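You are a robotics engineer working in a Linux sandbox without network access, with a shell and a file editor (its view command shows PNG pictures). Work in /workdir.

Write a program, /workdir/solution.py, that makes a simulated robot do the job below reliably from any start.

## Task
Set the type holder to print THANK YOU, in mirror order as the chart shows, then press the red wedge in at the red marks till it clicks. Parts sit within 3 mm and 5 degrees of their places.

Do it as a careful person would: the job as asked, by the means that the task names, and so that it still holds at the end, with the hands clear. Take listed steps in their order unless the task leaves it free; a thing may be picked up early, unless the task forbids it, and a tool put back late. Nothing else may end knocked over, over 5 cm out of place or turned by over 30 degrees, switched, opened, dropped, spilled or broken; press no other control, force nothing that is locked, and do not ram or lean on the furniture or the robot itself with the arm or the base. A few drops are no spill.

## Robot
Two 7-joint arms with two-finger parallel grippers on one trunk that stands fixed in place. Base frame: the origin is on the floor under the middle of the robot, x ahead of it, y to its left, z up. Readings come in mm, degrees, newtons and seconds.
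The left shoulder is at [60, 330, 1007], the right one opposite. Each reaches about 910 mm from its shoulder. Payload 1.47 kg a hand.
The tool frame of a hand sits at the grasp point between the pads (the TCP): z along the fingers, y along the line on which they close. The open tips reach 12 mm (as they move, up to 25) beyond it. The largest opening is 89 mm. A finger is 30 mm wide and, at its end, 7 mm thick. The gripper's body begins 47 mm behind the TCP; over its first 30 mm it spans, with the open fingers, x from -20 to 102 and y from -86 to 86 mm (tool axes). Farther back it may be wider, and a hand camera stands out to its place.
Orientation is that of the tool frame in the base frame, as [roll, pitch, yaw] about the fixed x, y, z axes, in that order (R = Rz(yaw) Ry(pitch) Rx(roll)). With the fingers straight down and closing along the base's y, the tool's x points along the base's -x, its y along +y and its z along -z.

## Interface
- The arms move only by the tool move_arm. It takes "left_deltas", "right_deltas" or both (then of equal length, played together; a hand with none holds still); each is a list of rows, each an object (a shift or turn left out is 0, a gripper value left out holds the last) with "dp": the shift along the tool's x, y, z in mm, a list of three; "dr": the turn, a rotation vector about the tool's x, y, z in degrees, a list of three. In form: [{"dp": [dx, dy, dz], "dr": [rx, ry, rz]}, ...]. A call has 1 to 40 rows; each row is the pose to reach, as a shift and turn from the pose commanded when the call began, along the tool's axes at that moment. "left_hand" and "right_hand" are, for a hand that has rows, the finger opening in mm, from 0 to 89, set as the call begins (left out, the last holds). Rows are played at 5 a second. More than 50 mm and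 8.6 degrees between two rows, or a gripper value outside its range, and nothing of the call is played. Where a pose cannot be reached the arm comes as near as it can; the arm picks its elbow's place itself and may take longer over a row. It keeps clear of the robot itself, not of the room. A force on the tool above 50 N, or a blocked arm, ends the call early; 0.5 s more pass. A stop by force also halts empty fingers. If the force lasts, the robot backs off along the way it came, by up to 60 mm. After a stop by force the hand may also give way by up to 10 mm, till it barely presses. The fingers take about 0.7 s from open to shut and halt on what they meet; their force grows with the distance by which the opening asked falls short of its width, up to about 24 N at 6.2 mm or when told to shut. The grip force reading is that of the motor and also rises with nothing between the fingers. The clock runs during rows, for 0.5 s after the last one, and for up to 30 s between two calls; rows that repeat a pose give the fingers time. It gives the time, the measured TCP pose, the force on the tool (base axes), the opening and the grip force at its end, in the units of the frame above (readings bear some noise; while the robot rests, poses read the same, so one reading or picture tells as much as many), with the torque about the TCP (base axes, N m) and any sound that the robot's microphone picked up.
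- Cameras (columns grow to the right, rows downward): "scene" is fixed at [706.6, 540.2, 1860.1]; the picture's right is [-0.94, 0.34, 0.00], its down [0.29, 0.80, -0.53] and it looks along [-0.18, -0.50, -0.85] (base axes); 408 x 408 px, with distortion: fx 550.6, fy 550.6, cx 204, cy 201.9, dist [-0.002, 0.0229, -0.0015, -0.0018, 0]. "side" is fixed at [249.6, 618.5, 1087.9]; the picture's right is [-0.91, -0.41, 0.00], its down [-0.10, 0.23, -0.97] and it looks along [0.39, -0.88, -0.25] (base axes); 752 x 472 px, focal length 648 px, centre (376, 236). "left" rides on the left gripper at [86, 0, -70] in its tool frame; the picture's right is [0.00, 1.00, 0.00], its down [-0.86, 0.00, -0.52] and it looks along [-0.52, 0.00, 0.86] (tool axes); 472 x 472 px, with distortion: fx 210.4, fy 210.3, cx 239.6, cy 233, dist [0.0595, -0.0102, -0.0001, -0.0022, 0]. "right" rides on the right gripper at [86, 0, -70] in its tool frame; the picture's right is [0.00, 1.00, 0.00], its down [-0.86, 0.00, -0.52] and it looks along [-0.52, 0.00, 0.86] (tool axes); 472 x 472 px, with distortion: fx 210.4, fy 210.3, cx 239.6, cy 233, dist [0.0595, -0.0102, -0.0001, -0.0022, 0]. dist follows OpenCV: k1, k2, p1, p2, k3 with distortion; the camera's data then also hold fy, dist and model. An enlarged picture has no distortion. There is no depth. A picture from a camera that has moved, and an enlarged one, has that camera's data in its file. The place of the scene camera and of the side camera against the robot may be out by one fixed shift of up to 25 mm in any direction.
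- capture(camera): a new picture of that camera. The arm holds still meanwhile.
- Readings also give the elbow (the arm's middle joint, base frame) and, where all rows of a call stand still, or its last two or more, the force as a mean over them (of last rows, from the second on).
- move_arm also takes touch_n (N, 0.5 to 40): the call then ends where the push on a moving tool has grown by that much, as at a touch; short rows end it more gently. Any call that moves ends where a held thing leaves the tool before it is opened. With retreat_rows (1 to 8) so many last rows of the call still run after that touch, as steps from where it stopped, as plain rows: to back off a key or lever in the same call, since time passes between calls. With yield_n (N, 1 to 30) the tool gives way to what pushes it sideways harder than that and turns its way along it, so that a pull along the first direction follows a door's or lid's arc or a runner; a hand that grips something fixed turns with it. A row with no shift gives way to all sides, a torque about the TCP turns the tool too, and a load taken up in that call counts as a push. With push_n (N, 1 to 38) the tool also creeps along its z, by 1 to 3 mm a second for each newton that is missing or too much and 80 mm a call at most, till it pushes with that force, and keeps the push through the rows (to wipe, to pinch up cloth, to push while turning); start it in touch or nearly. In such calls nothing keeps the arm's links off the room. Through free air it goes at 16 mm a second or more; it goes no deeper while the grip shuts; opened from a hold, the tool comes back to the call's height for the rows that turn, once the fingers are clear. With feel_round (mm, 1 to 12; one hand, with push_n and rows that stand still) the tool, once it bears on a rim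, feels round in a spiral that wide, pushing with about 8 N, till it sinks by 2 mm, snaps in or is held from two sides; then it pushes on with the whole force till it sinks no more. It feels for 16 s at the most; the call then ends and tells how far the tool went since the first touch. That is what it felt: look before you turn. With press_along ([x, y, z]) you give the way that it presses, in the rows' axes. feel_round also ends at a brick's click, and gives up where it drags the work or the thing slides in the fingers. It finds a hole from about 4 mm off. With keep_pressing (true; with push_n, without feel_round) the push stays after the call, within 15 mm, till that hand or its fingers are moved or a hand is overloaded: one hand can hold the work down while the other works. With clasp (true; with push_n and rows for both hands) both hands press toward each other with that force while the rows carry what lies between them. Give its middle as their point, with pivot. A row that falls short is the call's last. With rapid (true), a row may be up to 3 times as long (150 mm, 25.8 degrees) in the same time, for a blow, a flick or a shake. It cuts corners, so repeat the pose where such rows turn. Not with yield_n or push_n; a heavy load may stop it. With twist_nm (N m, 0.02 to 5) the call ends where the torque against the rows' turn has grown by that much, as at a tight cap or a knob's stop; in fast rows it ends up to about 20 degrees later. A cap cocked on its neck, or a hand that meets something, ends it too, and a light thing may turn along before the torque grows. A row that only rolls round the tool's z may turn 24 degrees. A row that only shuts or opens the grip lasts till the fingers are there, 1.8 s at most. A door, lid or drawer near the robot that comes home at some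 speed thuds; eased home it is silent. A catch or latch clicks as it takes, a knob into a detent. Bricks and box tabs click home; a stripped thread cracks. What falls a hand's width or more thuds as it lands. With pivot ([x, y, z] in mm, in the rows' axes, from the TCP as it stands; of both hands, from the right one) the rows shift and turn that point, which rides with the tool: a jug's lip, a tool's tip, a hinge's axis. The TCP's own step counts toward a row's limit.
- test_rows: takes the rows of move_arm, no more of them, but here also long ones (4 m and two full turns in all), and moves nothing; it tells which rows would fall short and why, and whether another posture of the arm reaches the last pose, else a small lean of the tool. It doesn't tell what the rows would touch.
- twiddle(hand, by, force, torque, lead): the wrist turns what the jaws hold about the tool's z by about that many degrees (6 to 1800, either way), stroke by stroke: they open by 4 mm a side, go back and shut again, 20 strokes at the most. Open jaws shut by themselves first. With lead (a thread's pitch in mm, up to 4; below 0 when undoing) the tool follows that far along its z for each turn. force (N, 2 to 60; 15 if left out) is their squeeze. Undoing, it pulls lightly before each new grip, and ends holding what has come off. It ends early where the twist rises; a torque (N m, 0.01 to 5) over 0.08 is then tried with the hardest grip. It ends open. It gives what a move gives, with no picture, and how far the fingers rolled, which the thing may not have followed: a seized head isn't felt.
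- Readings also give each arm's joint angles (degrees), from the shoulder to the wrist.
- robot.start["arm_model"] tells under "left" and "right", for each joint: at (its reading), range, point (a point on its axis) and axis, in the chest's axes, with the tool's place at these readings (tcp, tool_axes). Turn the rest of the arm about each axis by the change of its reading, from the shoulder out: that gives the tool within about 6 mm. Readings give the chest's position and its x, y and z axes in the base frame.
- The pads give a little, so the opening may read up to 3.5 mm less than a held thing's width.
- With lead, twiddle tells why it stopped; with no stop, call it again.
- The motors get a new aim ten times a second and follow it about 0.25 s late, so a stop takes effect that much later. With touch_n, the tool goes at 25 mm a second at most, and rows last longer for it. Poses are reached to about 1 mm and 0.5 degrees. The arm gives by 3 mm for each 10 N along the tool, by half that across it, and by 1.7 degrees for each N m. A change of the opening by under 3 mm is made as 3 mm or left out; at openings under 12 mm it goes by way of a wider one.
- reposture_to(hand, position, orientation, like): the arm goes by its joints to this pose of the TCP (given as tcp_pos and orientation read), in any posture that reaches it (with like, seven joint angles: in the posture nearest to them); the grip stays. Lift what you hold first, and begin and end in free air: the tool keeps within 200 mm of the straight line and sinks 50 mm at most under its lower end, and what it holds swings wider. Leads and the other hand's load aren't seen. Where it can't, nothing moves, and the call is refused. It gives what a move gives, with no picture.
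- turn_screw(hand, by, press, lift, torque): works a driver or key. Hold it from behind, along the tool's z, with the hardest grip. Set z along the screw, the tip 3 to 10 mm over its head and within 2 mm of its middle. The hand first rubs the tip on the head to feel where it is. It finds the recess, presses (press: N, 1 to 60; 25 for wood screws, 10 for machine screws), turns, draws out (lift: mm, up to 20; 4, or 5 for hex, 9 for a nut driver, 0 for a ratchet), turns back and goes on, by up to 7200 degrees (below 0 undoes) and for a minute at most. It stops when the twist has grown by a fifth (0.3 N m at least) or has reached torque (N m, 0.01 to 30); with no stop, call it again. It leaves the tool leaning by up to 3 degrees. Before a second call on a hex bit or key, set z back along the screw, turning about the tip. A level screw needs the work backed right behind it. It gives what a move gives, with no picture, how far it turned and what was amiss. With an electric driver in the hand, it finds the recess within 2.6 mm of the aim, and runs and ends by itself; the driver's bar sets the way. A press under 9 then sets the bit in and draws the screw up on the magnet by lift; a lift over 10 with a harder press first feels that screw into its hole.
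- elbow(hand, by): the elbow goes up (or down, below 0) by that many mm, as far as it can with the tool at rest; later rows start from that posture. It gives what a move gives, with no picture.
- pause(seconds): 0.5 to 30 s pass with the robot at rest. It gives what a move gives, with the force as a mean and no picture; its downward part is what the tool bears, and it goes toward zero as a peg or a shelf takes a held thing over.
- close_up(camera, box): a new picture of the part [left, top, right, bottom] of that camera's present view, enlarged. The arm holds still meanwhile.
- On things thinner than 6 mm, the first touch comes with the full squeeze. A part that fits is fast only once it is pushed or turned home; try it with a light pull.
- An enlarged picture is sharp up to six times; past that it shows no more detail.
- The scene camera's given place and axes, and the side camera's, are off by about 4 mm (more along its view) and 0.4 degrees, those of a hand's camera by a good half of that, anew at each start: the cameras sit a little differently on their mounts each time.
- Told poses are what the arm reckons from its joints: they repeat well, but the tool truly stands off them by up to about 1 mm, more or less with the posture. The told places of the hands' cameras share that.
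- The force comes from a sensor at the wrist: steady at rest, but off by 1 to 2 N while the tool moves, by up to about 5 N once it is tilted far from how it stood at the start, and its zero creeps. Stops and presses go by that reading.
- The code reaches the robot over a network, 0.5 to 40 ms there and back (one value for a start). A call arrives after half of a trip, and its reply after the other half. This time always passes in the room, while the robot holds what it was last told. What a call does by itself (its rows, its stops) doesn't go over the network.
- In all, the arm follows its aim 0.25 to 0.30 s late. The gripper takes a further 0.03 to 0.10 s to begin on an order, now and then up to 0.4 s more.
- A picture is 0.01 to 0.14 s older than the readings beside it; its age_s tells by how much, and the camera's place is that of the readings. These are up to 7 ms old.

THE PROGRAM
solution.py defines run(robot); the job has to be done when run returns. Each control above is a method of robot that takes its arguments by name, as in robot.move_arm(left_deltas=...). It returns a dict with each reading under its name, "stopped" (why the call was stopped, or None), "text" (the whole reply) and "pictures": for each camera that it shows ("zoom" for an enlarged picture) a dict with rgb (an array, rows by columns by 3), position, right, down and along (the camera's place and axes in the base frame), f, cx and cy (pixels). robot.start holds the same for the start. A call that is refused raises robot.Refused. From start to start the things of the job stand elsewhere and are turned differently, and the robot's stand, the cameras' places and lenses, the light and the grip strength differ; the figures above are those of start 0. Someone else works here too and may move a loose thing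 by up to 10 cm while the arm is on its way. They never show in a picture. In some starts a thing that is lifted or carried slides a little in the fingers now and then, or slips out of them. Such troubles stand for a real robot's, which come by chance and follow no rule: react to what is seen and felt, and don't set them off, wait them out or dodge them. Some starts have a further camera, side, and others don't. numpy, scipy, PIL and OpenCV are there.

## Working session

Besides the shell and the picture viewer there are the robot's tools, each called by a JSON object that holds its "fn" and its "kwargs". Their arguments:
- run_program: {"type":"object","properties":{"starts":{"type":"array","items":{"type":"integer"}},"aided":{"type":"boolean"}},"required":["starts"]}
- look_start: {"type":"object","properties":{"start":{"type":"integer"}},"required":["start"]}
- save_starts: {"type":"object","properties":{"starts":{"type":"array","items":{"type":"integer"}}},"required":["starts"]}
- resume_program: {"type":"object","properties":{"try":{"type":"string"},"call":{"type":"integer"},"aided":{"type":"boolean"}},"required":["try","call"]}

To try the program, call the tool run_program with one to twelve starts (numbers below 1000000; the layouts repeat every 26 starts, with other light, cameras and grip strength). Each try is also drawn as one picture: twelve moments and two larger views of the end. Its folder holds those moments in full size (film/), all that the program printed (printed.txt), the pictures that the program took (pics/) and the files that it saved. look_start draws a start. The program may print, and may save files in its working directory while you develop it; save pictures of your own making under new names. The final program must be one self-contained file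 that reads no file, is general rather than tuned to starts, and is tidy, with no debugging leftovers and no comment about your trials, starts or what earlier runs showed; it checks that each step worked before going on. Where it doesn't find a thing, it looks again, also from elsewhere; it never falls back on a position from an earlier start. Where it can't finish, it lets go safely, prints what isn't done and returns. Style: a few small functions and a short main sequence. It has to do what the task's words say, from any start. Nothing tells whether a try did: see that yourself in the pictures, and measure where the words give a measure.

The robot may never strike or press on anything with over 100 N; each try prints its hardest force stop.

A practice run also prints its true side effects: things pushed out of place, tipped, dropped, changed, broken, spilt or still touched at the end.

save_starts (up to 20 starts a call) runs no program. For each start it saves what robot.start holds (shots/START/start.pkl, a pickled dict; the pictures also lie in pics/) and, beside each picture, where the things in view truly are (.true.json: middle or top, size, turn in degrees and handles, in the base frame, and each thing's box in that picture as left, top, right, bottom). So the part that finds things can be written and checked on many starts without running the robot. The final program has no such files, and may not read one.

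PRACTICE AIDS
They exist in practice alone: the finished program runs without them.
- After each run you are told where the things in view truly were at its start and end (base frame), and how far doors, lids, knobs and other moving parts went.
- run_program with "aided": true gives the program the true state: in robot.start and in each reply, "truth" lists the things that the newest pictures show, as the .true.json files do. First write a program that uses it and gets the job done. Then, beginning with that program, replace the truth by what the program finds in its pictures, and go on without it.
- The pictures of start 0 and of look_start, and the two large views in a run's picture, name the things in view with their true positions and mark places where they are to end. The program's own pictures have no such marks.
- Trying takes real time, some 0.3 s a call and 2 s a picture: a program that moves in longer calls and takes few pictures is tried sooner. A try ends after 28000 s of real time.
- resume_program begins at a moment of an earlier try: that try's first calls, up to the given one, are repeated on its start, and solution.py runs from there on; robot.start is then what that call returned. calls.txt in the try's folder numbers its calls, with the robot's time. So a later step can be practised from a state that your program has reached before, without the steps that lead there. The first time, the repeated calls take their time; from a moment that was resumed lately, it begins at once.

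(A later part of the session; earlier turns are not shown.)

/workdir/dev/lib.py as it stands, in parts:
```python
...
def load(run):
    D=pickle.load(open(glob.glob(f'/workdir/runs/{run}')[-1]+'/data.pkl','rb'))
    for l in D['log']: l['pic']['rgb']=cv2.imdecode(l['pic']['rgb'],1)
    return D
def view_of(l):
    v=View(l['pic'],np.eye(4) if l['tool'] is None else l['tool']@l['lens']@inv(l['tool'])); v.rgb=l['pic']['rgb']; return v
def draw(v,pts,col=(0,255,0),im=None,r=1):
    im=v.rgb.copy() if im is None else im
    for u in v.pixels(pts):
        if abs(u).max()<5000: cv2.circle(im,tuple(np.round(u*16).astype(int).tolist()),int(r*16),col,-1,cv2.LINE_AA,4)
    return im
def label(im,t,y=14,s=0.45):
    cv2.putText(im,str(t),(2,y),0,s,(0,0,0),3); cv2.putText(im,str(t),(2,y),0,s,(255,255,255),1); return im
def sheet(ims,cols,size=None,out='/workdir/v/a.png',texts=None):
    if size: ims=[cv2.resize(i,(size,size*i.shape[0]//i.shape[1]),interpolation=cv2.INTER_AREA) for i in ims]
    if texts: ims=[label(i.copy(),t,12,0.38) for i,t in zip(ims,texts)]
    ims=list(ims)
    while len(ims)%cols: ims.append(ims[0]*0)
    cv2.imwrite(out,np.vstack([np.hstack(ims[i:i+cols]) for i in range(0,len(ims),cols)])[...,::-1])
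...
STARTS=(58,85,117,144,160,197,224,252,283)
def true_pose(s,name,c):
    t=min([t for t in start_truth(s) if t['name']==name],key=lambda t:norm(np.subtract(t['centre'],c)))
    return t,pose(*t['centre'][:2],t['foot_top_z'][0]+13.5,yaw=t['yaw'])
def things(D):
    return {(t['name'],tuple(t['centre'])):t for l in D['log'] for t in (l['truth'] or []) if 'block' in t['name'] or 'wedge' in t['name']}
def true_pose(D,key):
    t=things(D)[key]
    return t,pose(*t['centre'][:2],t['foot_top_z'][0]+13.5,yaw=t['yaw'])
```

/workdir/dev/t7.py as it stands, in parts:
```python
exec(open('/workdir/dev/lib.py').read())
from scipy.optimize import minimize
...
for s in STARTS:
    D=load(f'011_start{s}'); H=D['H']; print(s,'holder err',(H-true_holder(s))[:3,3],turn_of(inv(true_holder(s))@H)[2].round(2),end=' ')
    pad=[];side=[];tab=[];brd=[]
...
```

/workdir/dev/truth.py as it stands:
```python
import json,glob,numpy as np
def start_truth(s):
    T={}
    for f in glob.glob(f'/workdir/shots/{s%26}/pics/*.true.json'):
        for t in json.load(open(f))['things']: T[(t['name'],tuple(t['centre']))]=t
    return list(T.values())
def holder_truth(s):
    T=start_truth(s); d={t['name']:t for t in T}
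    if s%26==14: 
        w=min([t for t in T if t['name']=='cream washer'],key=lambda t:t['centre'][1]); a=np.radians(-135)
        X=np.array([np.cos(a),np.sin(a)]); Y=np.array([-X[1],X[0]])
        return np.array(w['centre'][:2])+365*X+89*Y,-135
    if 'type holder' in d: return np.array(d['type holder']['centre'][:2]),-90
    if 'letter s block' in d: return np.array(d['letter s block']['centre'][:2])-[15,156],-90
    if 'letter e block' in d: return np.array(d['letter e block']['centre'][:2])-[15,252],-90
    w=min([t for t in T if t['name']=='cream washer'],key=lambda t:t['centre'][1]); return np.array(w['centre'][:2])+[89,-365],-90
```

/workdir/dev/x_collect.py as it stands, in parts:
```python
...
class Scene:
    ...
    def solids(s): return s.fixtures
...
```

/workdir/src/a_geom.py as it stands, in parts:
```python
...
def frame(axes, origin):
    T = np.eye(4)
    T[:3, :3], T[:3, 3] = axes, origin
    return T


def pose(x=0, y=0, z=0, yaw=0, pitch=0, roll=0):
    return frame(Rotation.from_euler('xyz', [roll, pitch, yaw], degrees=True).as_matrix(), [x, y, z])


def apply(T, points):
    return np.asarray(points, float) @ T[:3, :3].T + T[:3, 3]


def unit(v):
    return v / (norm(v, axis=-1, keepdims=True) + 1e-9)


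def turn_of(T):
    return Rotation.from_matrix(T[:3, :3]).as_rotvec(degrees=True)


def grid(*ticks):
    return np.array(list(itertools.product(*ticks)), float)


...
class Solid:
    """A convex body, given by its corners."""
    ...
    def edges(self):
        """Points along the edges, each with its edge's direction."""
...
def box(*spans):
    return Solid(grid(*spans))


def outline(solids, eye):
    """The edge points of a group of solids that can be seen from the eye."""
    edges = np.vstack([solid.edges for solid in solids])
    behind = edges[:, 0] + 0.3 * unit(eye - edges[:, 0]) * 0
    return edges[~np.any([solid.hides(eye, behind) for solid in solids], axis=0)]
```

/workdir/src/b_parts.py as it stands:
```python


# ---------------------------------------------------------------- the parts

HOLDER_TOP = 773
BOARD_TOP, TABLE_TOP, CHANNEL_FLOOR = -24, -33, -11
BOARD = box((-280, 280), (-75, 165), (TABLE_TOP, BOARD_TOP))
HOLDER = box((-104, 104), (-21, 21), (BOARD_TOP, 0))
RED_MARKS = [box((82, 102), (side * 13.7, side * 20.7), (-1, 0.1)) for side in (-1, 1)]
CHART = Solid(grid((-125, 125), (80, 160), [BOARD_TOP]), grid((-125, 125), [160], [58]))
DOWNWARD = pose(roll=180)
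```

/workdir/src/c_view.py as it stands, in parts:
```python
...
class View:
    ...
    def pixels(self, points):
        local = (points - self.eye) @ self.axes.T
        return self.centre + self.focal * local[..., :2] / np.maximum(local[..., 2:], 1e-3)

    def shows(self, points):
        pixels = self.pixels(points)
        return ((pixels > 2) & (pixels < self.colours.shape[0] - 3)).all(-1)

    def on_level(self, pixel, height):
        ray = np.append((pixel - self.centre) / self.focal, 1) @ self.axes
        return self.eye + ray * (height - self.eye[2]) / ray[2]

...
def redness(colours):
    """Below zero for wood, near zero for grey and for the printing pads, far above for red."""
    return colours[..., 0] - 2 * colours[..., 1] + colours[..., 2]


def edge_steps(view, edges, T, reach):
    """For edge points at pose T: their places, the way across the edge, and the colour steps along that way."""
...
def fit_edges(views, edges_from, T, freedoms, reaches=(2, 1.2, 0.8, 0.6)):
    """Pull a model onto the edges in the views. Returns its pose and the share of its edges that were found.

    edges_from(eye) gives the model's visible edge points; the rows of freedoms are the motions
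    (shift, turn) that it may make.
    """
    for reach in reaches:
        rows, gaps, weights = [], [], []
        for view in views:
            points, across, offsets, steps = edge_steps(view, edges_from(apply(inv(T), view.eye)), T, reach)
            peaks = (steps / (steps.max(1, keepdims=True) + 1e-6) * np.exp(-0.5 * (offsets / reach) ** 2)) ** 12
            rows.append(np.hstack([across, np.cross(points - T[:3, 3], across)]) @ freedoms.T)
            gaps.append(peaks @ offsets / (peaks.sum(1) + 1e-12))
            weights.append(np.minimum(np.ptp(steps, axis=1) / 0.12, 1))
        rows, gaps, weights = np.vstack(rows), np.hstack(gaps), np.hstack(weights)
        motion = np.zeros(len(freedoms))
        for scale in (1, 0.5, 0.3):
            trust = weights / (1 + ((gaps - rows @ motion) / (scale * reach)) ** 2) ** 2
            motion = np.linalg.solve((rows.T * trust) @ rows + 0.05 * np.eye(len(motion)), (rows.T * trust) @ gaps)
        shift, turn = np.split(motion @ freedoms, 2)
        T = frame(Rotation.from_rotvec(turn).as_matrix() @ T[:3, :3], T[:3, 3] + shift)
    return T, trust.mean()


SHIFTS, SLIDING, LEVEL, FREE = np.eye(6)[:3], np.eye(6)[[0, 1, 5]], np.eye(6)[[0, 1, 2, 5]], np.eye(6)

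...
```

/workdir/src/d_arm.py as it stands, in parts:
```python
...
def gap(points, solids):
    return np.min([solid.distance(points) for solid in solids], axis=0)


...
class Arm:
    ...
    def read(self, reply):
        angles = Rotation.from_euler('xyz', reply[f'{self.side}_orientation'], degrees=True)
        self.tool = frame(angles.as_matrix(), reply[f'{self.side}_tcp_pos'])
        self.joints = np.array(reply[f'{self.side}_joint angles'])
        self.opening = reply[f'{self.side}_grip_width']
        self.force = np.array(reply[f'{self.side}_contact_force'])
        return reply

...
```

View /workdir/v/a.png

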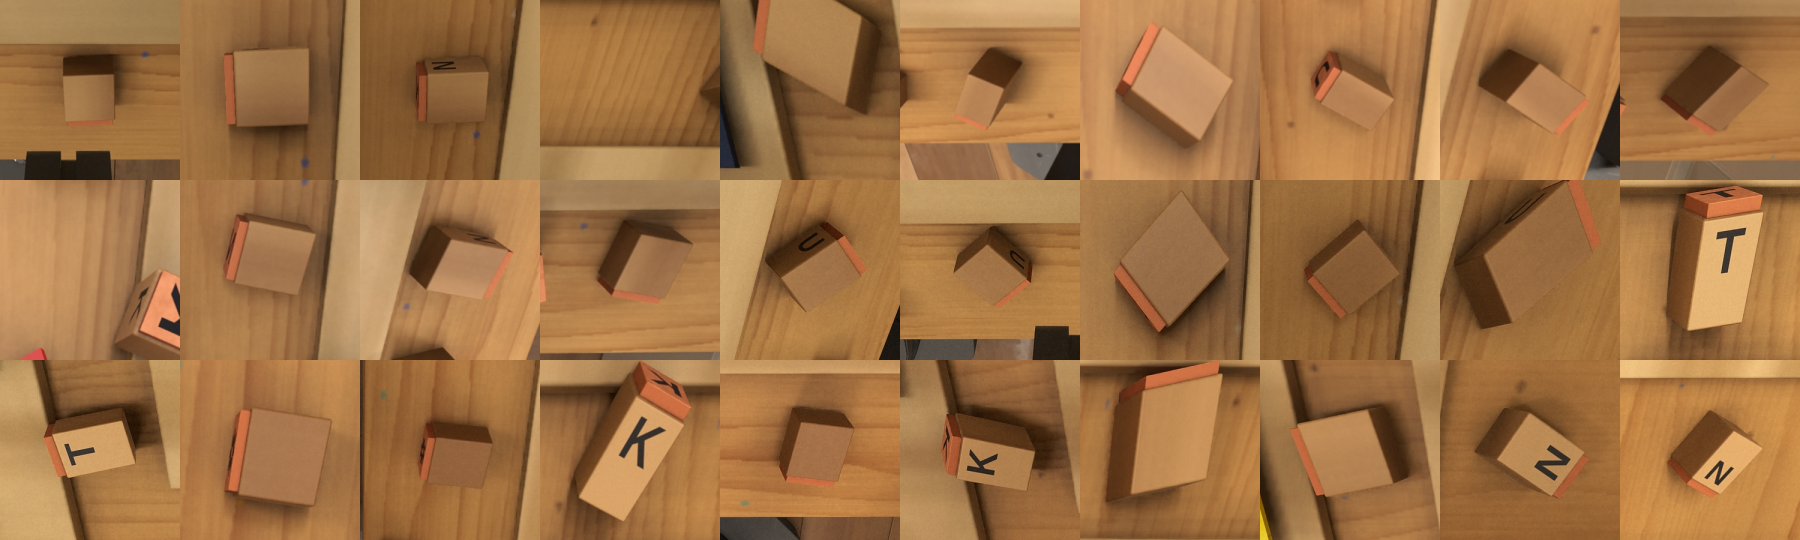

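```bash
cd /workdir && sed -i '/behind = edges/d; s/solid.hides(eye, behind)/solid.hides(eye, edges[:, 0])/' src/a_geom.py && cat > dev/t8.py <<'E'
exec(open('/workdir/dev/lib.py').read())
from scipy.optimize import least_squares
def model(d): return [box((-d[0],d[0]),(-d[1],d[1]),(-13.5,d[2])),box((-d[3],d[3]),(-d[4],d[4]),(d[2]-0.2,d[5]))]
d=np.array([8,11,10.5,7,10,13.5]); data=[]
for s in STARTS:
    if s==144: continue
    D=load(f'011_start{s}')
    for l in D['log']:
        if l['tag']=='close' and 'block' in l['name'][0]:
            t,T=true_pose(D,l['name']); v=view_of(l)
            if not t['tilt'] and v.shows(apply(T,grid((-9,9),(-12,12),(-14,14)))).all(): data.append((s,l,v,T))
for it in range(3):
    M=model(d); A=[];b=[];res=[]
    for s,l,v,T in data:
        F,sh=fit_edges([v],lambda e:outline(M,e),T,SLIDING); res.append((s,l,v,T,F,sh))
        E=outline(M,apply(inv(F),v.eye)); P,ac,off,st=edge_steps(v,E,F,0.7); pk=(st/(st.max(1,keepdims=True)+1e-6))**12; g=pk@off/(pk.sum(1)+1e-9); ok=st.max(1)>0.15
        a=ac@F[:3,:3]; p=E[:,0]; pad=(abs(p[:,0])<d[0]-.1)&(abs(p[:,1])<d[1]-.1); eq=lambda x,y:abs(abs(x)-y)<0.02
        J=np.c_[a[:,0]*np.sign(p[:,0])*eq(p[:,0],d[0]),a[:,1]*np.sign(p[:,1])*eq(p[:,1],d[1]),a[:,2]*(abs(p[:,2]-d[2])<.02),a[:,0]*np.sign(p[:,0])*eq(p[:,0],d[3])*pad,a[:,1]*np.sign(p[:,1])*eq(p[:,1],d[4])*pad,a[:,2]*(abs(p[:,2]-d[5])<.02)][ok]
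        K=np.c_[a,np.cross(p,a)][ok][:,[0,1,5]]; Pm=np.eye(ok.sum())-K@np.linalg.pinv(K); A.append(Pm@J); b.append(Pm@g[ok])
    d=d+np.linalg.lstsq(np.vstack(A),np.hstack(b),rcond=None)[0]; print(d,np.mean([r[-1] for r in res]))
for s in STARTS:
  for side in ('right','left'):
    A=[];b=[];ya=[]
    for s_,l,v,T,F,sh in res:
        if s_!=s or l['side']!=side or sh<0.4: continue
        R=l['tool'][:3,:3]; e=R.T@(F-T)[:3,3]; r=R.T@(T[:3,3]+(0,0,8)-v.eye); A+=[[1,0,-r[0]/r[2]],[0,1,-r[1]/r[2]]]; b+=[e[0],e[1]]; ya.append(turn_of(inv(T)@F)[2])
    if len(A)>8:
        x=np.linalg.lstsq(np.array(A),np.array(b),rcond=None)[0]; print(s,side,len(b)//2,'bias',x,'rms',np.std(b-np.array(A)@x).round(2),'yaw',np.mean(ya).round(2),np.std(ya).round(2))
res.sort(key=lambda r:r[-1]); pick=res[:8]+res[::len(res)//8][:8]
sheet([draw(v,apply(F,outline(M,apply(inv(F),v.eye))[:,0]))[66:406,66:406] for s,l,v,T,F,sh in pick],8,220,texts=[f'{r[0]} {r[-1]:.2f}' for r in pick])
E
python3 dev/t8.py
```

```text
[ 7.76 10.85 10.55  6.98 10.   13.62] 0.5524205400303683
[ 7.65 10.8  11.07  6.98 10.   13.76] 0.6034550933688938
[ 7.6  10.76 11.8   6.98 10.01 13.86] 0.5456956992577942
58 right 14 bias [ 0.96 -0.56 -0.01] rms 0.35 yaw -0.13 0.8
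58 left 6 bias [-0.84  0.74  0.1 ] rms 0.22 yaw -0.19 0.59
85 right 26 bias [ 0.52  0.   -0.23] rms 0.28 yaw -0.14 0.54
117 right 34 bias [ 0.3   0.89 -1.42] rms 0.73 yaw 0.03 0.71
117 left 7 bias [-1.02 -0.64 -0.99] rms 0.18 yaw -0.12 0.5
160 right 34 bias [ 0.1  -0.96 -0.2 ] rms 0.3 yaw 0.16 0.82
160 left 7 bias [-0.38  1.81 -0.61] rms 0.1 yaw -0.49 0.72
197 right 22 bias [0.53 0.76 0.37] rms 0.87 yaw -0.24 0.66
224 right 17 bias [-1.09  0.01 -0.67] rms 0.51 yaw 0.04 0.51
224 left 6 bias [-0.6   0.33  0.32] rms 0.16 yaw -0.29 0.53
252 right 31 bias [-0.63 -0.1   0.29] rms 0.44 yaw -0.08 0.65
283 right 30 bias [-0.54  0.42 -0.74] rms 0.26 yaw 0.08 0.55
```

```bash
cd /workdir && cat > dev/t9.py <<'E'
exec(open('/workdir/dev/lib.py').read())
def model(d): return [box((-d[0],d[0]),(-d[1],d[1]),(-13.5,d[2])),box((-d[3],d[3]),(-d[4],d[4]),(d[2]-0.2,d[5]))]
M=model([7.8,10.9,10.5,7,10,13.5]); res=[]
for s in (85,283,160):
    D=load(f'011_start{s}')
    for l in D['log']:
        if l['tag']=='close' and 'block' in l['name'][0]:
            t,T=true_pose(D,l['name']); v=view_of(l)
            if not t['tilt'] and v.shows(apply(T,grid((-9,9),(-12,12),(-14,14)))).all():
                r=unit(T[:3,3]-v.eye)
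                if -r[2]<0.9: res.append((v.focal/norm(T[:3,3]-v.eye)/(r@v.axes[2]),v,T))
res.sort(key=lambda r:-r[0]); ims=[]
for k,v,T in res[:3]:
    F,sh=fit_edges([v],lambda e:outline(M,e),T,SLIDING); u=v.pixels(F[:3,3]); x0,y0=np.clip(u-150,0,172).astype(int)
    im=cv2.resize(v.rgb[y0:y0+300,x0:x0+300],None,fx=2,fy=2,interpolation=cv2.INTER_CUBIC)
    for p in v.pixels(apply(F,outline(M,apply(inv(F),v.eye))[:,0])): cv2.circle(im,tuple(np.round(((p-(x0,y0)+.5)*2-.5)*16).astype(int).tolist()),16,(0,255,0),-1,cv2.LINE_AA,4)
    ims.append(label(im,f'{k:.1f}px/mm {sh:.2f}'))
sheet(ims,3)
E
python3 dev/t9.py
```

```text
(no output)
```

View /workdir/v/a.png

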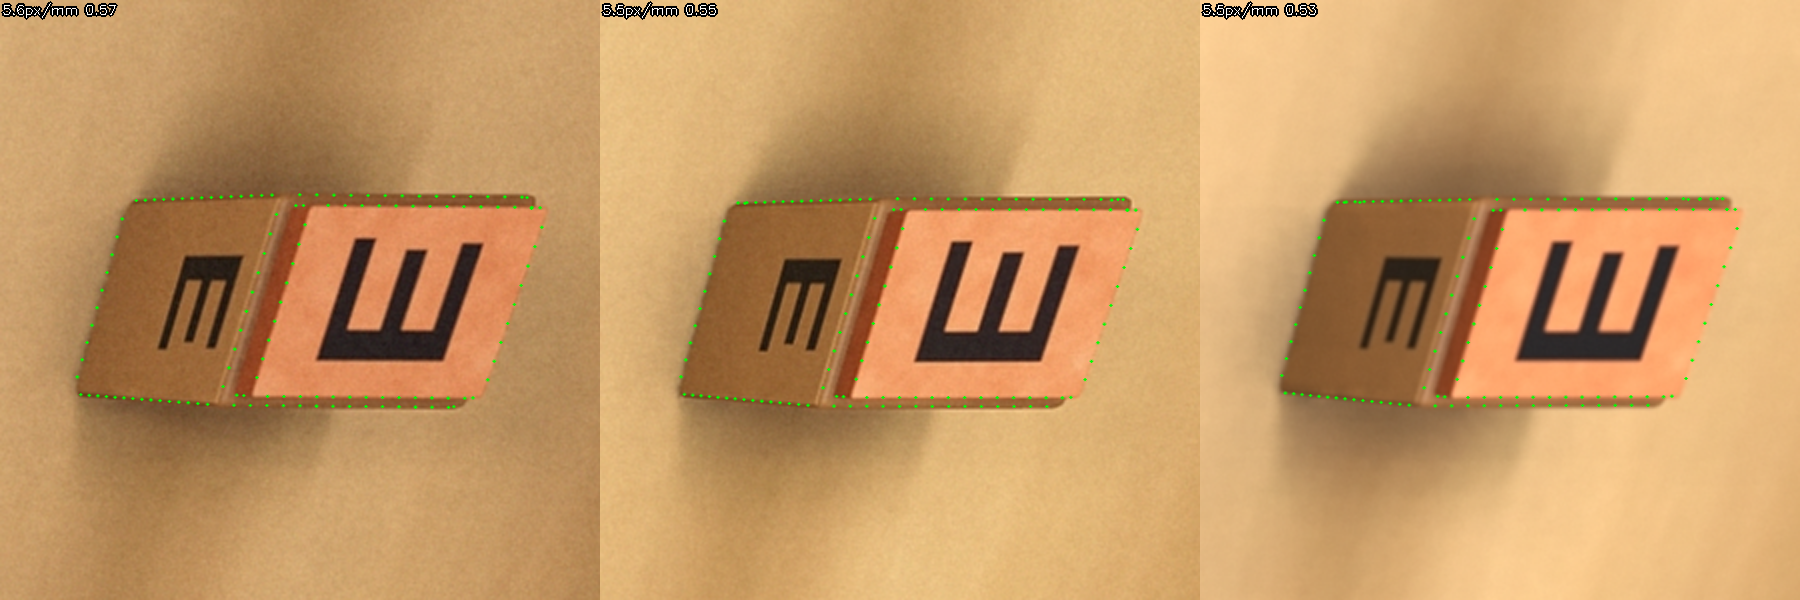

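```bash
cd /workdir && cat >> src/b_parts.py <<'E'


class Shape:
    """A kind of loose piece: its size, and its solids, of which the last is the brightly coloured one."""

    def __init__(self, size, *solids):
        self.size, self.solids = np.array(size), solids
        self.hull = Solid(*(solid.corners for solid in solids))
        self.points = np.vstack([self.hull.corners, self.hull.edges[::2, 0]])

    def outline(self, eye):
        return outline(self.solids, eye)


BLOCK = Shape((16, 22, 27), box((-7.8, 7.8), (-10.85, 10.85), (-13.4, 10.4)), box((-7, 7), (-10, 10), (10.2, 13.5)))
WEDGE = Shape((12, 22, 24), Solid(grid((-6, 6), (-11, 11), (-5, 11.6)), grid((-3.5, 3.5), (-10, 10), [-12])))
E
cat > src/e_find.py <<'E'


# ---------------------------------------------------------------- finding pieces

RESTING = [pose(yaw=yaw, pitch=pitch, roll=roll) for pitch, roll, turn in (
    (0, 0, 180), (0, 180, 180), (90, 0, 360), (0, 90, 360)) for yaw in range(0, turn, 10)]
LEANING = [pose(yaw=yaw) @ pose(**{axis: angle}) for axis in ('pitch', 'roll') for angle in (25, 67, 113)
           for yaw in range(0, 360, 12)]
TUMBLING = np.eye(6)[[0, 1, 3, 4, 5]]


def coloured_patches(view, shape):
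    """The outlines of all patches that have the colour of the printing pads, or of the wedge."""
    colours = cv2.GaussianBlur(view.colours, (0, 0), 0.7)
    red, orange = redness(colours), colours[..., 0] - colours[..., 1]
    tone = red + 0.5 * orange
    wood = np.percentile(tone[orange > min(0.15, orange.max() - 0.01)], 35)
    mask = red > 0.6 if shape is WEDGE else (tone > wood + 0.15) & (orange > 0.25) & (red < 0.6)
    return cv2.findContours(mask.astype(np.uint8), cv2.RETR_EXTERNAL, cv2.CHAIN_APPROX_NONE)[0]


def middle_of(mask):
    moments = cv2.moments(mask)
    return np.array([moments['m10'], moments['m01']]) / (moments['m00'] + 1e-9)


def paint(view, shape, T):
    """Where a piece at the pose T would show its bright colour, at half the picture's size."""
    mask, eye = np.zeros(np.array(view.colours.shape[:2]) // 2, np.uint8), apply(inv(T), view.eye)
    for solid in sorted(shape.solids, key=lambda solid: (solid is shape.solids[-1]) == (eye[2] > 10)):
        corners = cv2.convexHull(np.round(8 * view.pixels(apply(T, solid.corners))).astype(np.int32))
        cv2.fillConvexPoly(mask, corners, int(solid is shape.solids[-1]), shift=4)
    return mask


def overlap(a, b):
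    return cv2.countNonZero(a & b) / (cv2.countNonZero(a | b) + 1)


def settle(shape, T, eye, holder):
    """Slide a pose along the line of sight until the piece rests on the lowest level that has room for it."""
    sight = T[:3, 3] - eye
    for level in (TABLE_TOP, BOARD_TOP, CHANNEL_FLOOR, 0):
        drop = holder[2, 3] + level - apply(T, shape.hull.corners)[:, 2].min()
        rested = pose(*sight * drop / sight[2]) @ T
        if gap(apply(inv(holder) @ rested, shape.points), [BOARD, *HOLDER_WALLS]).min() > -2.5:
            break
    return rested


def squared(T):
    """The pose turned so that the piece's most nearly vertical axis is vertical."""
    axis = np.argmax(abs(T[2, :3]))
    up = T[:3, axis] * np.sign(T[2, axis])
    return frame(Rotation.align_vectors([(0, 0, 1)], [up])[0].as_matrix() @ T[:3, :3], T[:3, 3])


def fit_piece(view, shape, place, holder, guesses=()):
    """The pose of the piece that the view shows near a place. Returns a score from 0 to 1 and the pose."""
    patch = np.zeros(view.colours.shape[:2], np.uint8)
    patches = [p for p in coloured_patches(view, shape) if cv2.contourArea(p) > 60]
    if patches:
        nearest = max(patches, key=lambda p: cv2.pointPolygonTest(p, view.pixels(place).tolist(), True))
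        cv2.drawContours(patch, [nearest], 0, 1, -1)
    patch = patch[::2, ::2].copy()
    if not patch.any():
        return 0, pose(*place)
    spot = 2 * middle_of(patch)

    def placed(T):
        T = pose(*place) @ T
        for _ in range(2):
            shift = view.on_level(spot, T[2, 3]) - view.on_level(2 * middle_of(paint(view, shape, T)), T[2, 3])
            T = settle(shape, pose(*shift) @ T, view.eye, holder)
        return T

    def refined(T, freedoms):
        for reaches in ((2.5, 1.5), (1, 0.7)):
            T, share = fit_edges([view], shape.outline, settle(shape, T, view.eye, holder), freedoms, reaches)
        return share * (0.6 + 0.4 * overlap(paint(view, shape, T), patch)), T

    def best_of(turns, freedoms):
        ranked = sorted(map(placed, turns), key=lambda T: -overlap(paint(view, shape, T), patch))
        return max((refined(T, freedoms) for T in [*guesses, *ranked[:8]]), key=lambda fit: fit[0])

    flat = best_of(RESTING, SLIDING)
    if flat[0] > GOOD_FIT:
        return flat
    score, T = best_of(LEANING, TUMBLING)
    return (score, T) if score > flat[0] + 0.05 else flat
E
python3 - <<'E'
s=open('/workdir/src/b_parts.py').read()
s=s.replace("RED_MARKS =","HOLDER_WALLS = [box((-104, 104), (-21, 21), (BOARD_TOP, CHANNEL_FLOOR)),\n                *(box((-104, 104), span, (BOARD_TOP, 0)) for span in ((-21, -11.4), (11.4, 21))),\n                *(box(span, (-21, 21), (BOARD_TOP, 0)) for span in ((-104, -94), (94, 104)))]\nRED_MARKS =")
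open('/workdir/src/b_parts.py','w').write(s)
s=open('/workdir/src/c_view.py').read()
s=s.replace("for scale in (1, 0.5, 0.3):","for scale in (1, 0.7, 0.5):").replace("SHIFTS, SLIDING","GOOD_FIT = 0.6\nSHIFTS, SLIDING")
open('/workdir/src/c_view.py','w').write(s)
E
cat > dev/t10.py <<'E'
exec(open('/workdir/dev/lib.py').read())
from multiprocessing import Pool
cv2.setNumThreads(1)
def one(s):
    D=load(f'011_start{s}'); H=D['H']; out=[]; rng=np.random.default_rng(0)
    for i,l in enumerate(D['log']):
        if l['tag']!='close': continue
        t=things(D)[l['name']]; v=view_of(l); c=np.array(t['centre']); sh=WEDGE if 'wedge' in t['name'] else BLOCK
        if not v.shows(c+grid((-12,12),(-12,12),(-12,12))).all(): continue
        t0=time.time(); sc,T=fit_piece(v,sh,c+(0,0,0 if t['tilt'] else 12)+rng.normal(0,2,3),H)
        tilt=np.degrees(np.arccos(T[2,2])); h=np.ptp(apply(T,sh.hull.corners)[:,2]); per=180 if not t['tilt'] else 90
        dy=(np.degrees(np.arctan2(T[1,1],T[0,1]) if abs(T[2,1])<.7 else np.arctan2(T[1,0],T[0,0])+np.pi/2)-90-t['yaw']+per/2)%per-per/2
        ok=norm(T[:3,3]-c)<3.5 and abs(tilt-t['tilt'])<8 and abs(h-np.ptp(t['foot_top_z']))<2.5 and (abs(dy)<4 or t['tilt'] not in (0,90))
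        out.append(dict(s=s,i=i,name=t['name'],tt=t['tilt'],sc=sc,T=T,ok=ok,err=norm(T[:3,3]-c),tilt=tilt,dy=dy,t=time.time()-t0,im=draw(v,apply(T,sh.outline(apply(inv(T),v.eye))[:,0]),r=1.3)[56:416,56:416]))
    return out
if __name__=='__main__':
    R=sum(Pool(2).map(one,[s for s in STARTS if s!=144]),[])
    pickle.dump(R,open('/workdir/dev/t10.pkl','wb'))
    for n,f in (('up',lambda r:'block' in r['name'] and not r['tt']),('lying',lambda r:'block' in r['name'] and r['tt']),('wedge',lambda r:'wedge' in r['name'])):
        G=[r for r in R if f(r)]; print(n,len(G),'ok',np.percentile([r['sc'] for r in G if r['ok']],(0,5,25,50,90)),'bad',np.sort([r['sc'] for r in G if not r['ok']]),'t',np.mean([r['t'] for r in G]).round(2))
    B=sorted([r for r in R if not r['ok']],key=lambda r:-r['sc'])[:16]+sorted([r for r in R if r['ok']],key=lambda r:r['sc'])[:8]
    sheet([r['im'] for r in B],8,210,texts=[f"{r['s']} {r['sc']:.2f} e{r['err']:.1f} t{r['tilt']:.0f}/{r['tt']} y{r['dy']:.0f} {r['ok']}" for r in B])
E
python3 dev/t10.py
```

```text
up 266 ok [0.46 0.62 0.71 0.77 0.85] bad [0.16 0.28 0.39 0.53 0.64 0.65 0.68 0.68 0.69 0.7  0.7  0.71 0.73 0.73 0.73 0.76 0.77 0.79 0.8  0.8  0.81 0.81 0.81 0.81 0.81 0.82 0.83 0.83 0.84 0.87] t 0.12
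lying 25 ok [0.61 0.64 0.68 0.69 0.78] bad [0.14 0.16 0.21 0.23 0.24 0.26 0.47 0.63 0.7  0.81] t 0.15
wedge 24 ok [0.58 0.61 0.69 0.71 0.78] bad [0.34 0.49 0.67 0.67 0.71 0.72 0.73 0.79] t 0.11/workdir/dev/t10.py:11: RuntimeWarning: invalid value encountered in arccos
  tilt=np.degrees(np.arccos(T[2,2])); h=np.ptp(apply(T,sh.hull.corners)[:,2]); per=180 if not t['tilt'] else 90
/workdir/dev/t10.py:11: RuntimeWarning: invalid value encountered in arccos
  tilt=np.degrees(np.arccos(T[2,2])); h=np.ptp(apply(T,sh.hull.corners)[:,2]); per=180 if not t['tilt'] else 90
```

```bash
cd /workdir && sed -i 's/np.arccos(T\[2,2\])/np.arccos(np.clip(T[2,2],-1,1))/' dev/t10.py && python3 dev/t10.py
```

```text
up 266 ok [0.46 0.63 0.71 0.77 0.84] bad [0.16 0.28 0.39 0.77] t 0.12
lying 25 ok [0.61 0.64 0.68 0.69 0.78] bad [0.14 0.16 0.21 0.23 0.24 0.26 0.47 0.63 0.7  0.81] t 0.16
wedge 24 ok [0.58 0.61 0.69 0.71 0.78] bad [0.34 0.49 0.67 0.67 0.71 0.72 0.73 0.79] t 0.12
```

View /workdir/v/a.png

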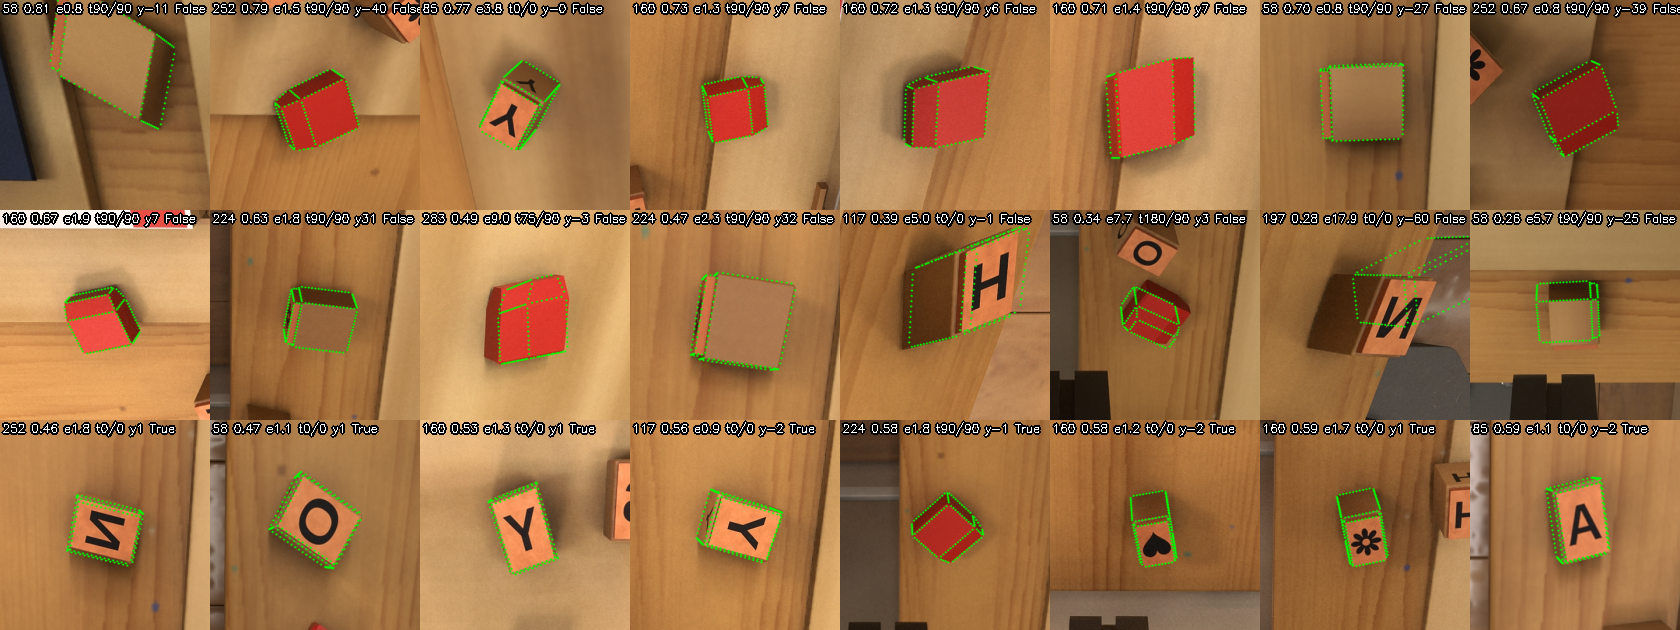

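```bash
cd /workdir && sed -i "s/(abs(dy)<4 or t\['tilt'\] not in (0,90))/(abs(dy)<4 or t['tilt'])/; s/norm(T\[:3,3\]-c)<3.5/norm(T[:3,3]-c)<4/" dev/t10.py && cat > dev/t11.py <<'E'
exec(open('/workdir/dev/lib.py').read())
R=pickle.load(open('dev/t10.pkl','rb')); ims=[]; tx=[]
for r in R:
    if r['sc']<0.5 and r['tt']:
        l=load(f"011_start{r['s']}")['log'][r['i']]; v=view_of(l); sh=WEDGE if 'wedge' in r['name'] else BLOCK
        im=v.rgb.copy(); cv2.drawContours(im,coloured_patches(v,sh),-1,(0,0,255),1)
        ims.append(draw(v,apply(r['T'],sh.outline(apply(inv(r['T']),v.eye))[:,0]),im=im)[56:416,56:416]); tx.append(f"{r['s']} {r['sc']:.2f}")
sheet(ims,5,None,texts=tx)
E
python3 dev/t11.py
```

```text
(no output)
```

View /workdir/v/a.png

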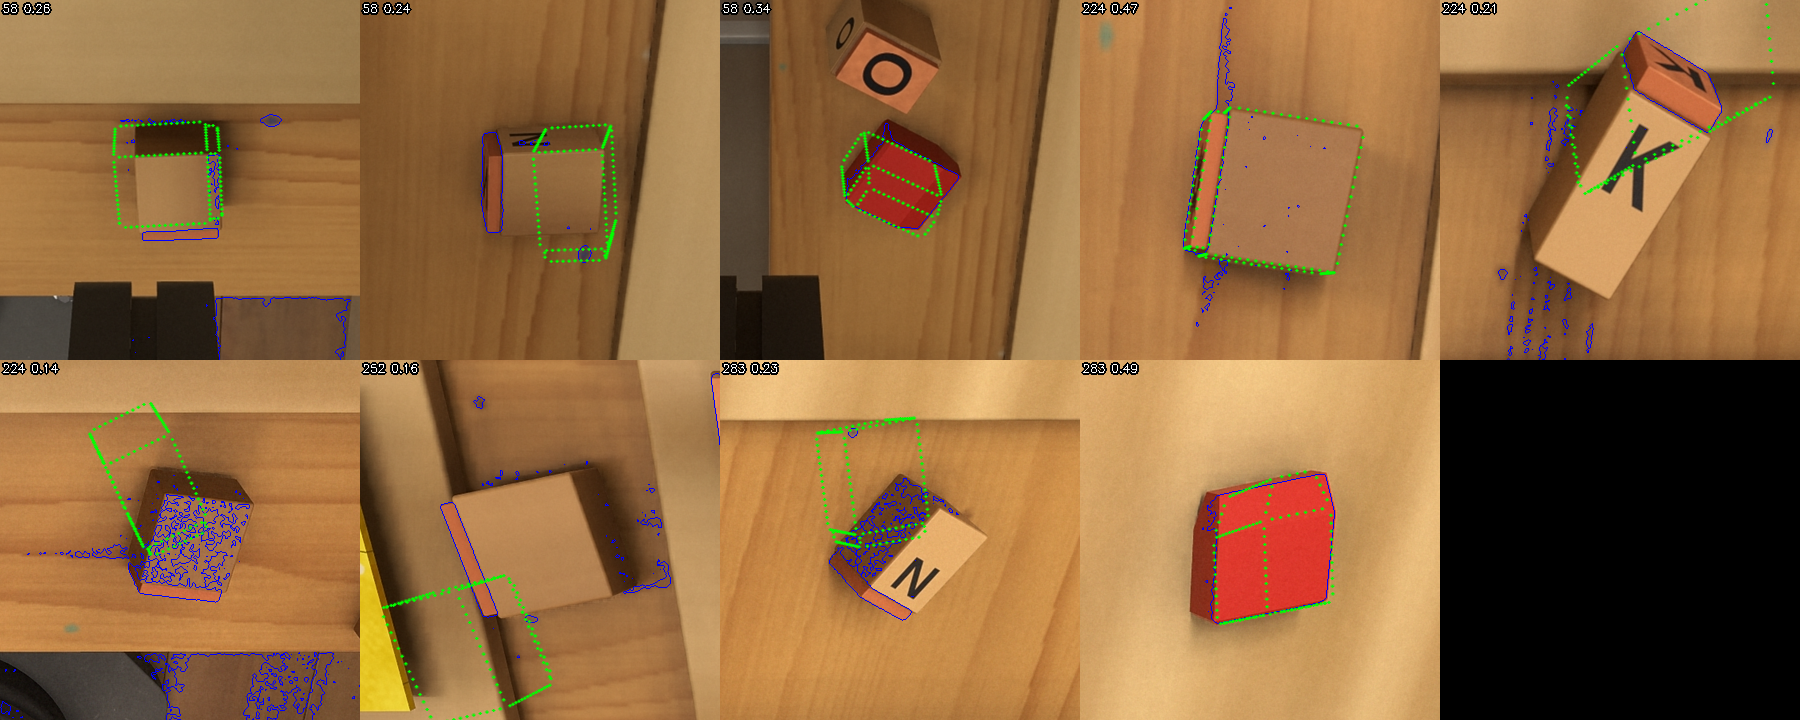

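```bash
cd /workdir && cat > dev/t12.py <<'E'
exec(open('/workdir/dev/lib.py').read())
R=pickle.load(open('dev/t10.pkl','rb')); C={}; cache={}
import matplotlib
E
cat > dev/t12.py <<'E'
exec(open('/workdir/dev/lib.py').read())
R=pickle.load(open('dev/t10.pkl','rb')); C={k:[] for k in ('pad','strip','body','ground','floor','wedge')}; cache={}; rng=np.random.default_rng(0)
for r in R:
    if r['sc']<0.6: continue
    if r['s'] not in cache: cache={r['s']:load(f"011_start{r['s']}")}
    D=cache[r['s']]; v=view_of(D['log'][r['i']]); sh=WEDGE if 'wedge' in r['name'] else BLOCK
    c=cv2.GaussianBlur(v.colours,(0,0),1.2)[::2,::2]; f=np.dstack([c[...,0]-c[...,1],c[...,1]-c[...,2]])
    m=paint(v,sh,r['T']); a=np.zeros_like(m); cv2.fillConvexPoly(a,cv2.convexHull((v.pixels(apply(r['T'],sh.hull.corners))/2).astype(np.int32)),1)
    k=np.ones((3,3),np.uint8); yy,xx=np.mgrid[:236,:236]*2.; ray=np.dstack([(xx-v.centre[0])/v.focal,(yy-v.centre[1])/v.focal,np.ones_like(xx)])@v.axes; G=apply(inv(D['H']),v.eye+ray*((740-v.eye[2])/ray[...,2:]))
    lit=c[...,0]>np.percentile(c[...,0][m>0],80)-0.7
    sets={('wedge' if sh is WEDGE else 'strip' if r['tt'] else 'pad'):(cv2.erode(m,k)>0)&(lit|(sh is WEDGE)),'body':(cv2.erode(a,k)>0)&(cv2.dilate(m,k,iterations=2)==0),'ground':(cv2.dilate(a,k,iterations=8)>0)&(cv2.dilate(a,k,iterations=2)==0)&(G[...,1]>-140)&(f[...,0]>0.12),'floor':(G[...,1]<-175)&(f[...,0]>0.12)}
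    for n,s in sets.items():
        if s.sum()>10: C[n].append(f[s][rng.integers(0,s.sum(),40)])
im=np.full((900,1100,3),255,np.uint8); cols=dict(pad=(255,100,0),strip=(255,0,255),body=(120,70,0),ground=(0,170,0),floor=(0,0,255),wedge=(255,0,0))
for n in ('ground','floor','body','pad','strip','wedge'):
    for p in np.vstack(C[n]): cv2.circle(im,(int(p[0]*900+50),int(850-p[1]*900)),1,cols[n],-1)
for t in np.arange(0,1.2,0.1):
    cv2.putText(im,f'{t:.1f}',(int(t*900+40),880),0,0.4,(0,0,0)); cv2.putText(im,f'{t:.1f}',(5,int(855-t*900)),0,0.4,(0,0,0)); cv2.line(im,(int(t*900+50),0),(int(t*900+50),860),(220,220,220)); cv2.line(im,(40,int(850-t*900)),(1100,int(850-t*900)),(220,220,220))
cv2.imwrite('v/a.png',im[...,::-1]); w=np.vstack(C['wedge']); print(np.percentile(w[:,0],(0,1,10,50)),np.percentile(w[:,0]-w[:,1],(0,1,10,50)))
E
python3 dev/t12.py
```

```text
[0.65 0.73 1.05 1.22] [0.11 0.26 0.7  1.03]
```

View /workdir/v/a.png

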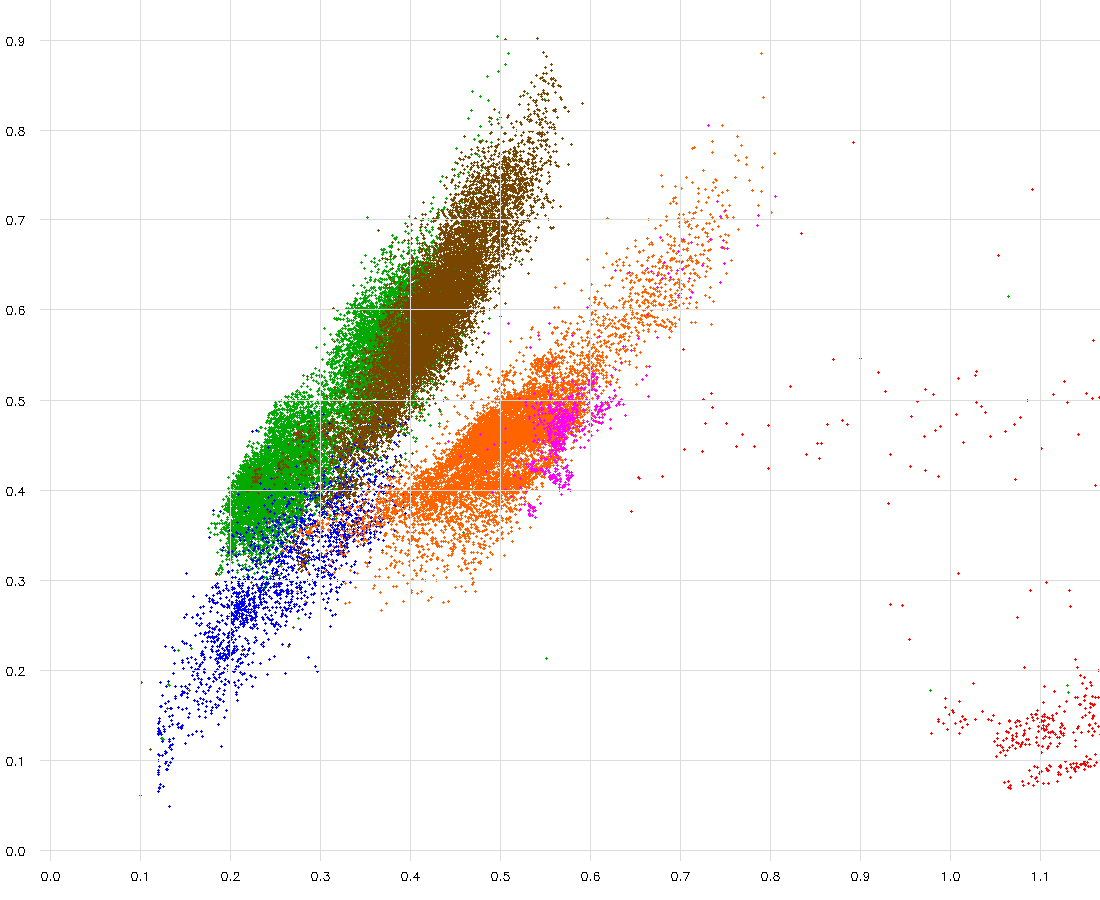

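```bash
cd /workdir && python3 - <<'E'
s=open('/workdir/src/e_find.py').read()
i=s.index("def coloured_patches"); j=s.index("def middle_of")
s=s[:i]+'''def coloured_patches(view, shape, lead):
    """Outlines of the patches in the colour of the wedge, or of the pads; these are pinker than wood by the lead."""
    colours = cv2.GaussianBlur(view.colours, (0, 0), 0.9)
    orange = colours[..., 0] - colours[..., 1]
    pink = orange - 0.7 * (colours[..., 1] - colours[..., 2])
    wood = np.median(pink[orange >= min(0.17, orange.max())]).clip(-0.09, 0.02)
    mask = (pink > 0.4) & (orange > 0.55) if shape is WEDGE else (pink > wood + lead) & (pink < 0.4) & (orange > 0.27)
    return cv2.findContours(mask.astype(np.uint8), cv2.RETR_EXTERNAL, cv2.CHAIN_APPROX_NONE)[0]


def patch_at(view, shape, place, lead):
    """A mask, at half the picture's size, of the most likely coloured patch near a place."""
    scale, mask = view.scale(place), np.zeros(view.colours.shape[:2], np.uint8)

    def merit(patch):
        distance = -min(0, cv2.pointPolygonTest(patch, view.pixels(place).tolist(), True)) / scale
        return min(cv2.contourArea(patch) / scale ** 2, 60) * np.exp(-(distance / 16) ** 2)

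    best = max(coloured_patches(view, shape, lead), key=merit, default=None)
    if best is not None and merit(best) > 3:
        cv2.drawContours(mask, [best], 0, 1, -1)
    return mask[::2, ::2].copy()


'''+s[j:]
i=s.index("def fit_piece")
s=s[:i]+'''def fit_to_patch(view, shape, patch, holder, turns, freedoms, guesses):
    """Try the turns on a coloured patch and refine the best on the edges. Returns a score from 0 to 1 and a pose."""
    spot = 2 * middle_of(patch)

    def placed(T):
        T = pose(*view.on_level(spot, holder[2, 3] - 15)) @ T
        for _ in range(2):
            shift = view.on_level(spot, T[2, 3]) - view.on_level(2 * middle_of(paint(view, shape, T)), T[2, 3])
            T = settle(shape, pose(*shift) @ T, view.eye, holder)
        return overlap(paint(view, shape, T), patch), T

    def refined(T, reaches):
        T, share = fit_edges([view], shape.outline, T, freedoms, reaches)
        return share * (0.6 + 0.4 * overlap(paint(view, shape, T), patch)), settle(shape, T, view.eye, holder)

    fits = [*((1, T) for T in guesses), *map(placed, turns)]
    for count, reaches in ((24, (2.5, 1.3)), (4, (1.5, 1)), (2, (1, 0.7))):
        fits = [refined(T, reaches) for _, T in sorted(fits, key=lambda fit: -fit[0])[:count]]
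    return max(fits, key=lambda fit: fit[0])


def fit_piece(view, shape, place, holder, guesses=()):
    """The score and the pose of the piece that a view shows near a place."""
    best = 0, pose(*place)
    for lead, turns, freedoms in ((0.14, RESTING, SLIDING), (0.09, RESTING, SLIDING), (0.14, LEANING, TUMBLING)):
        patch = patch_at(view, shape, place, lead)
        if best[0] < GOOD_FIT and patch.any():
            fit = fit_to_patch(view, shape, patch, holder, turns, freedoms, guesses)
            best = fit if fit[0] > best[0] + 0.04 else best
    return best
'''
open('/workdir/src/e_find.py','w').write(s)
s=open('/workdir/src/c_view.py').read()
s=s.replace("    def shows(self",'''    def scale(self, point):
        """Pixels to the millimetre at a point."""
        return self.focal / ((point - self.eye) @ self.axes[2])

    def shows(self''')
open('/workdir/src/c_view.py','w').write(s)
E
sed -i 's/coloured_patches(v,sh)/coloured_patches(v,sh,0.14)/' dev/t11.py; python3 dev/t10.py
```

```text
up 266 ok [0.49 0.63 0.7  0.77 0.84] bad [0.47 0.54] t 0.19
lying 25 ok [0.6  0.61 0.67 0.7  0.77] bad [0.55] t 0.22
wedge 24 ok [0.6  0.62 0.7  0.73 0.8 ] bad [] t 0.15
```

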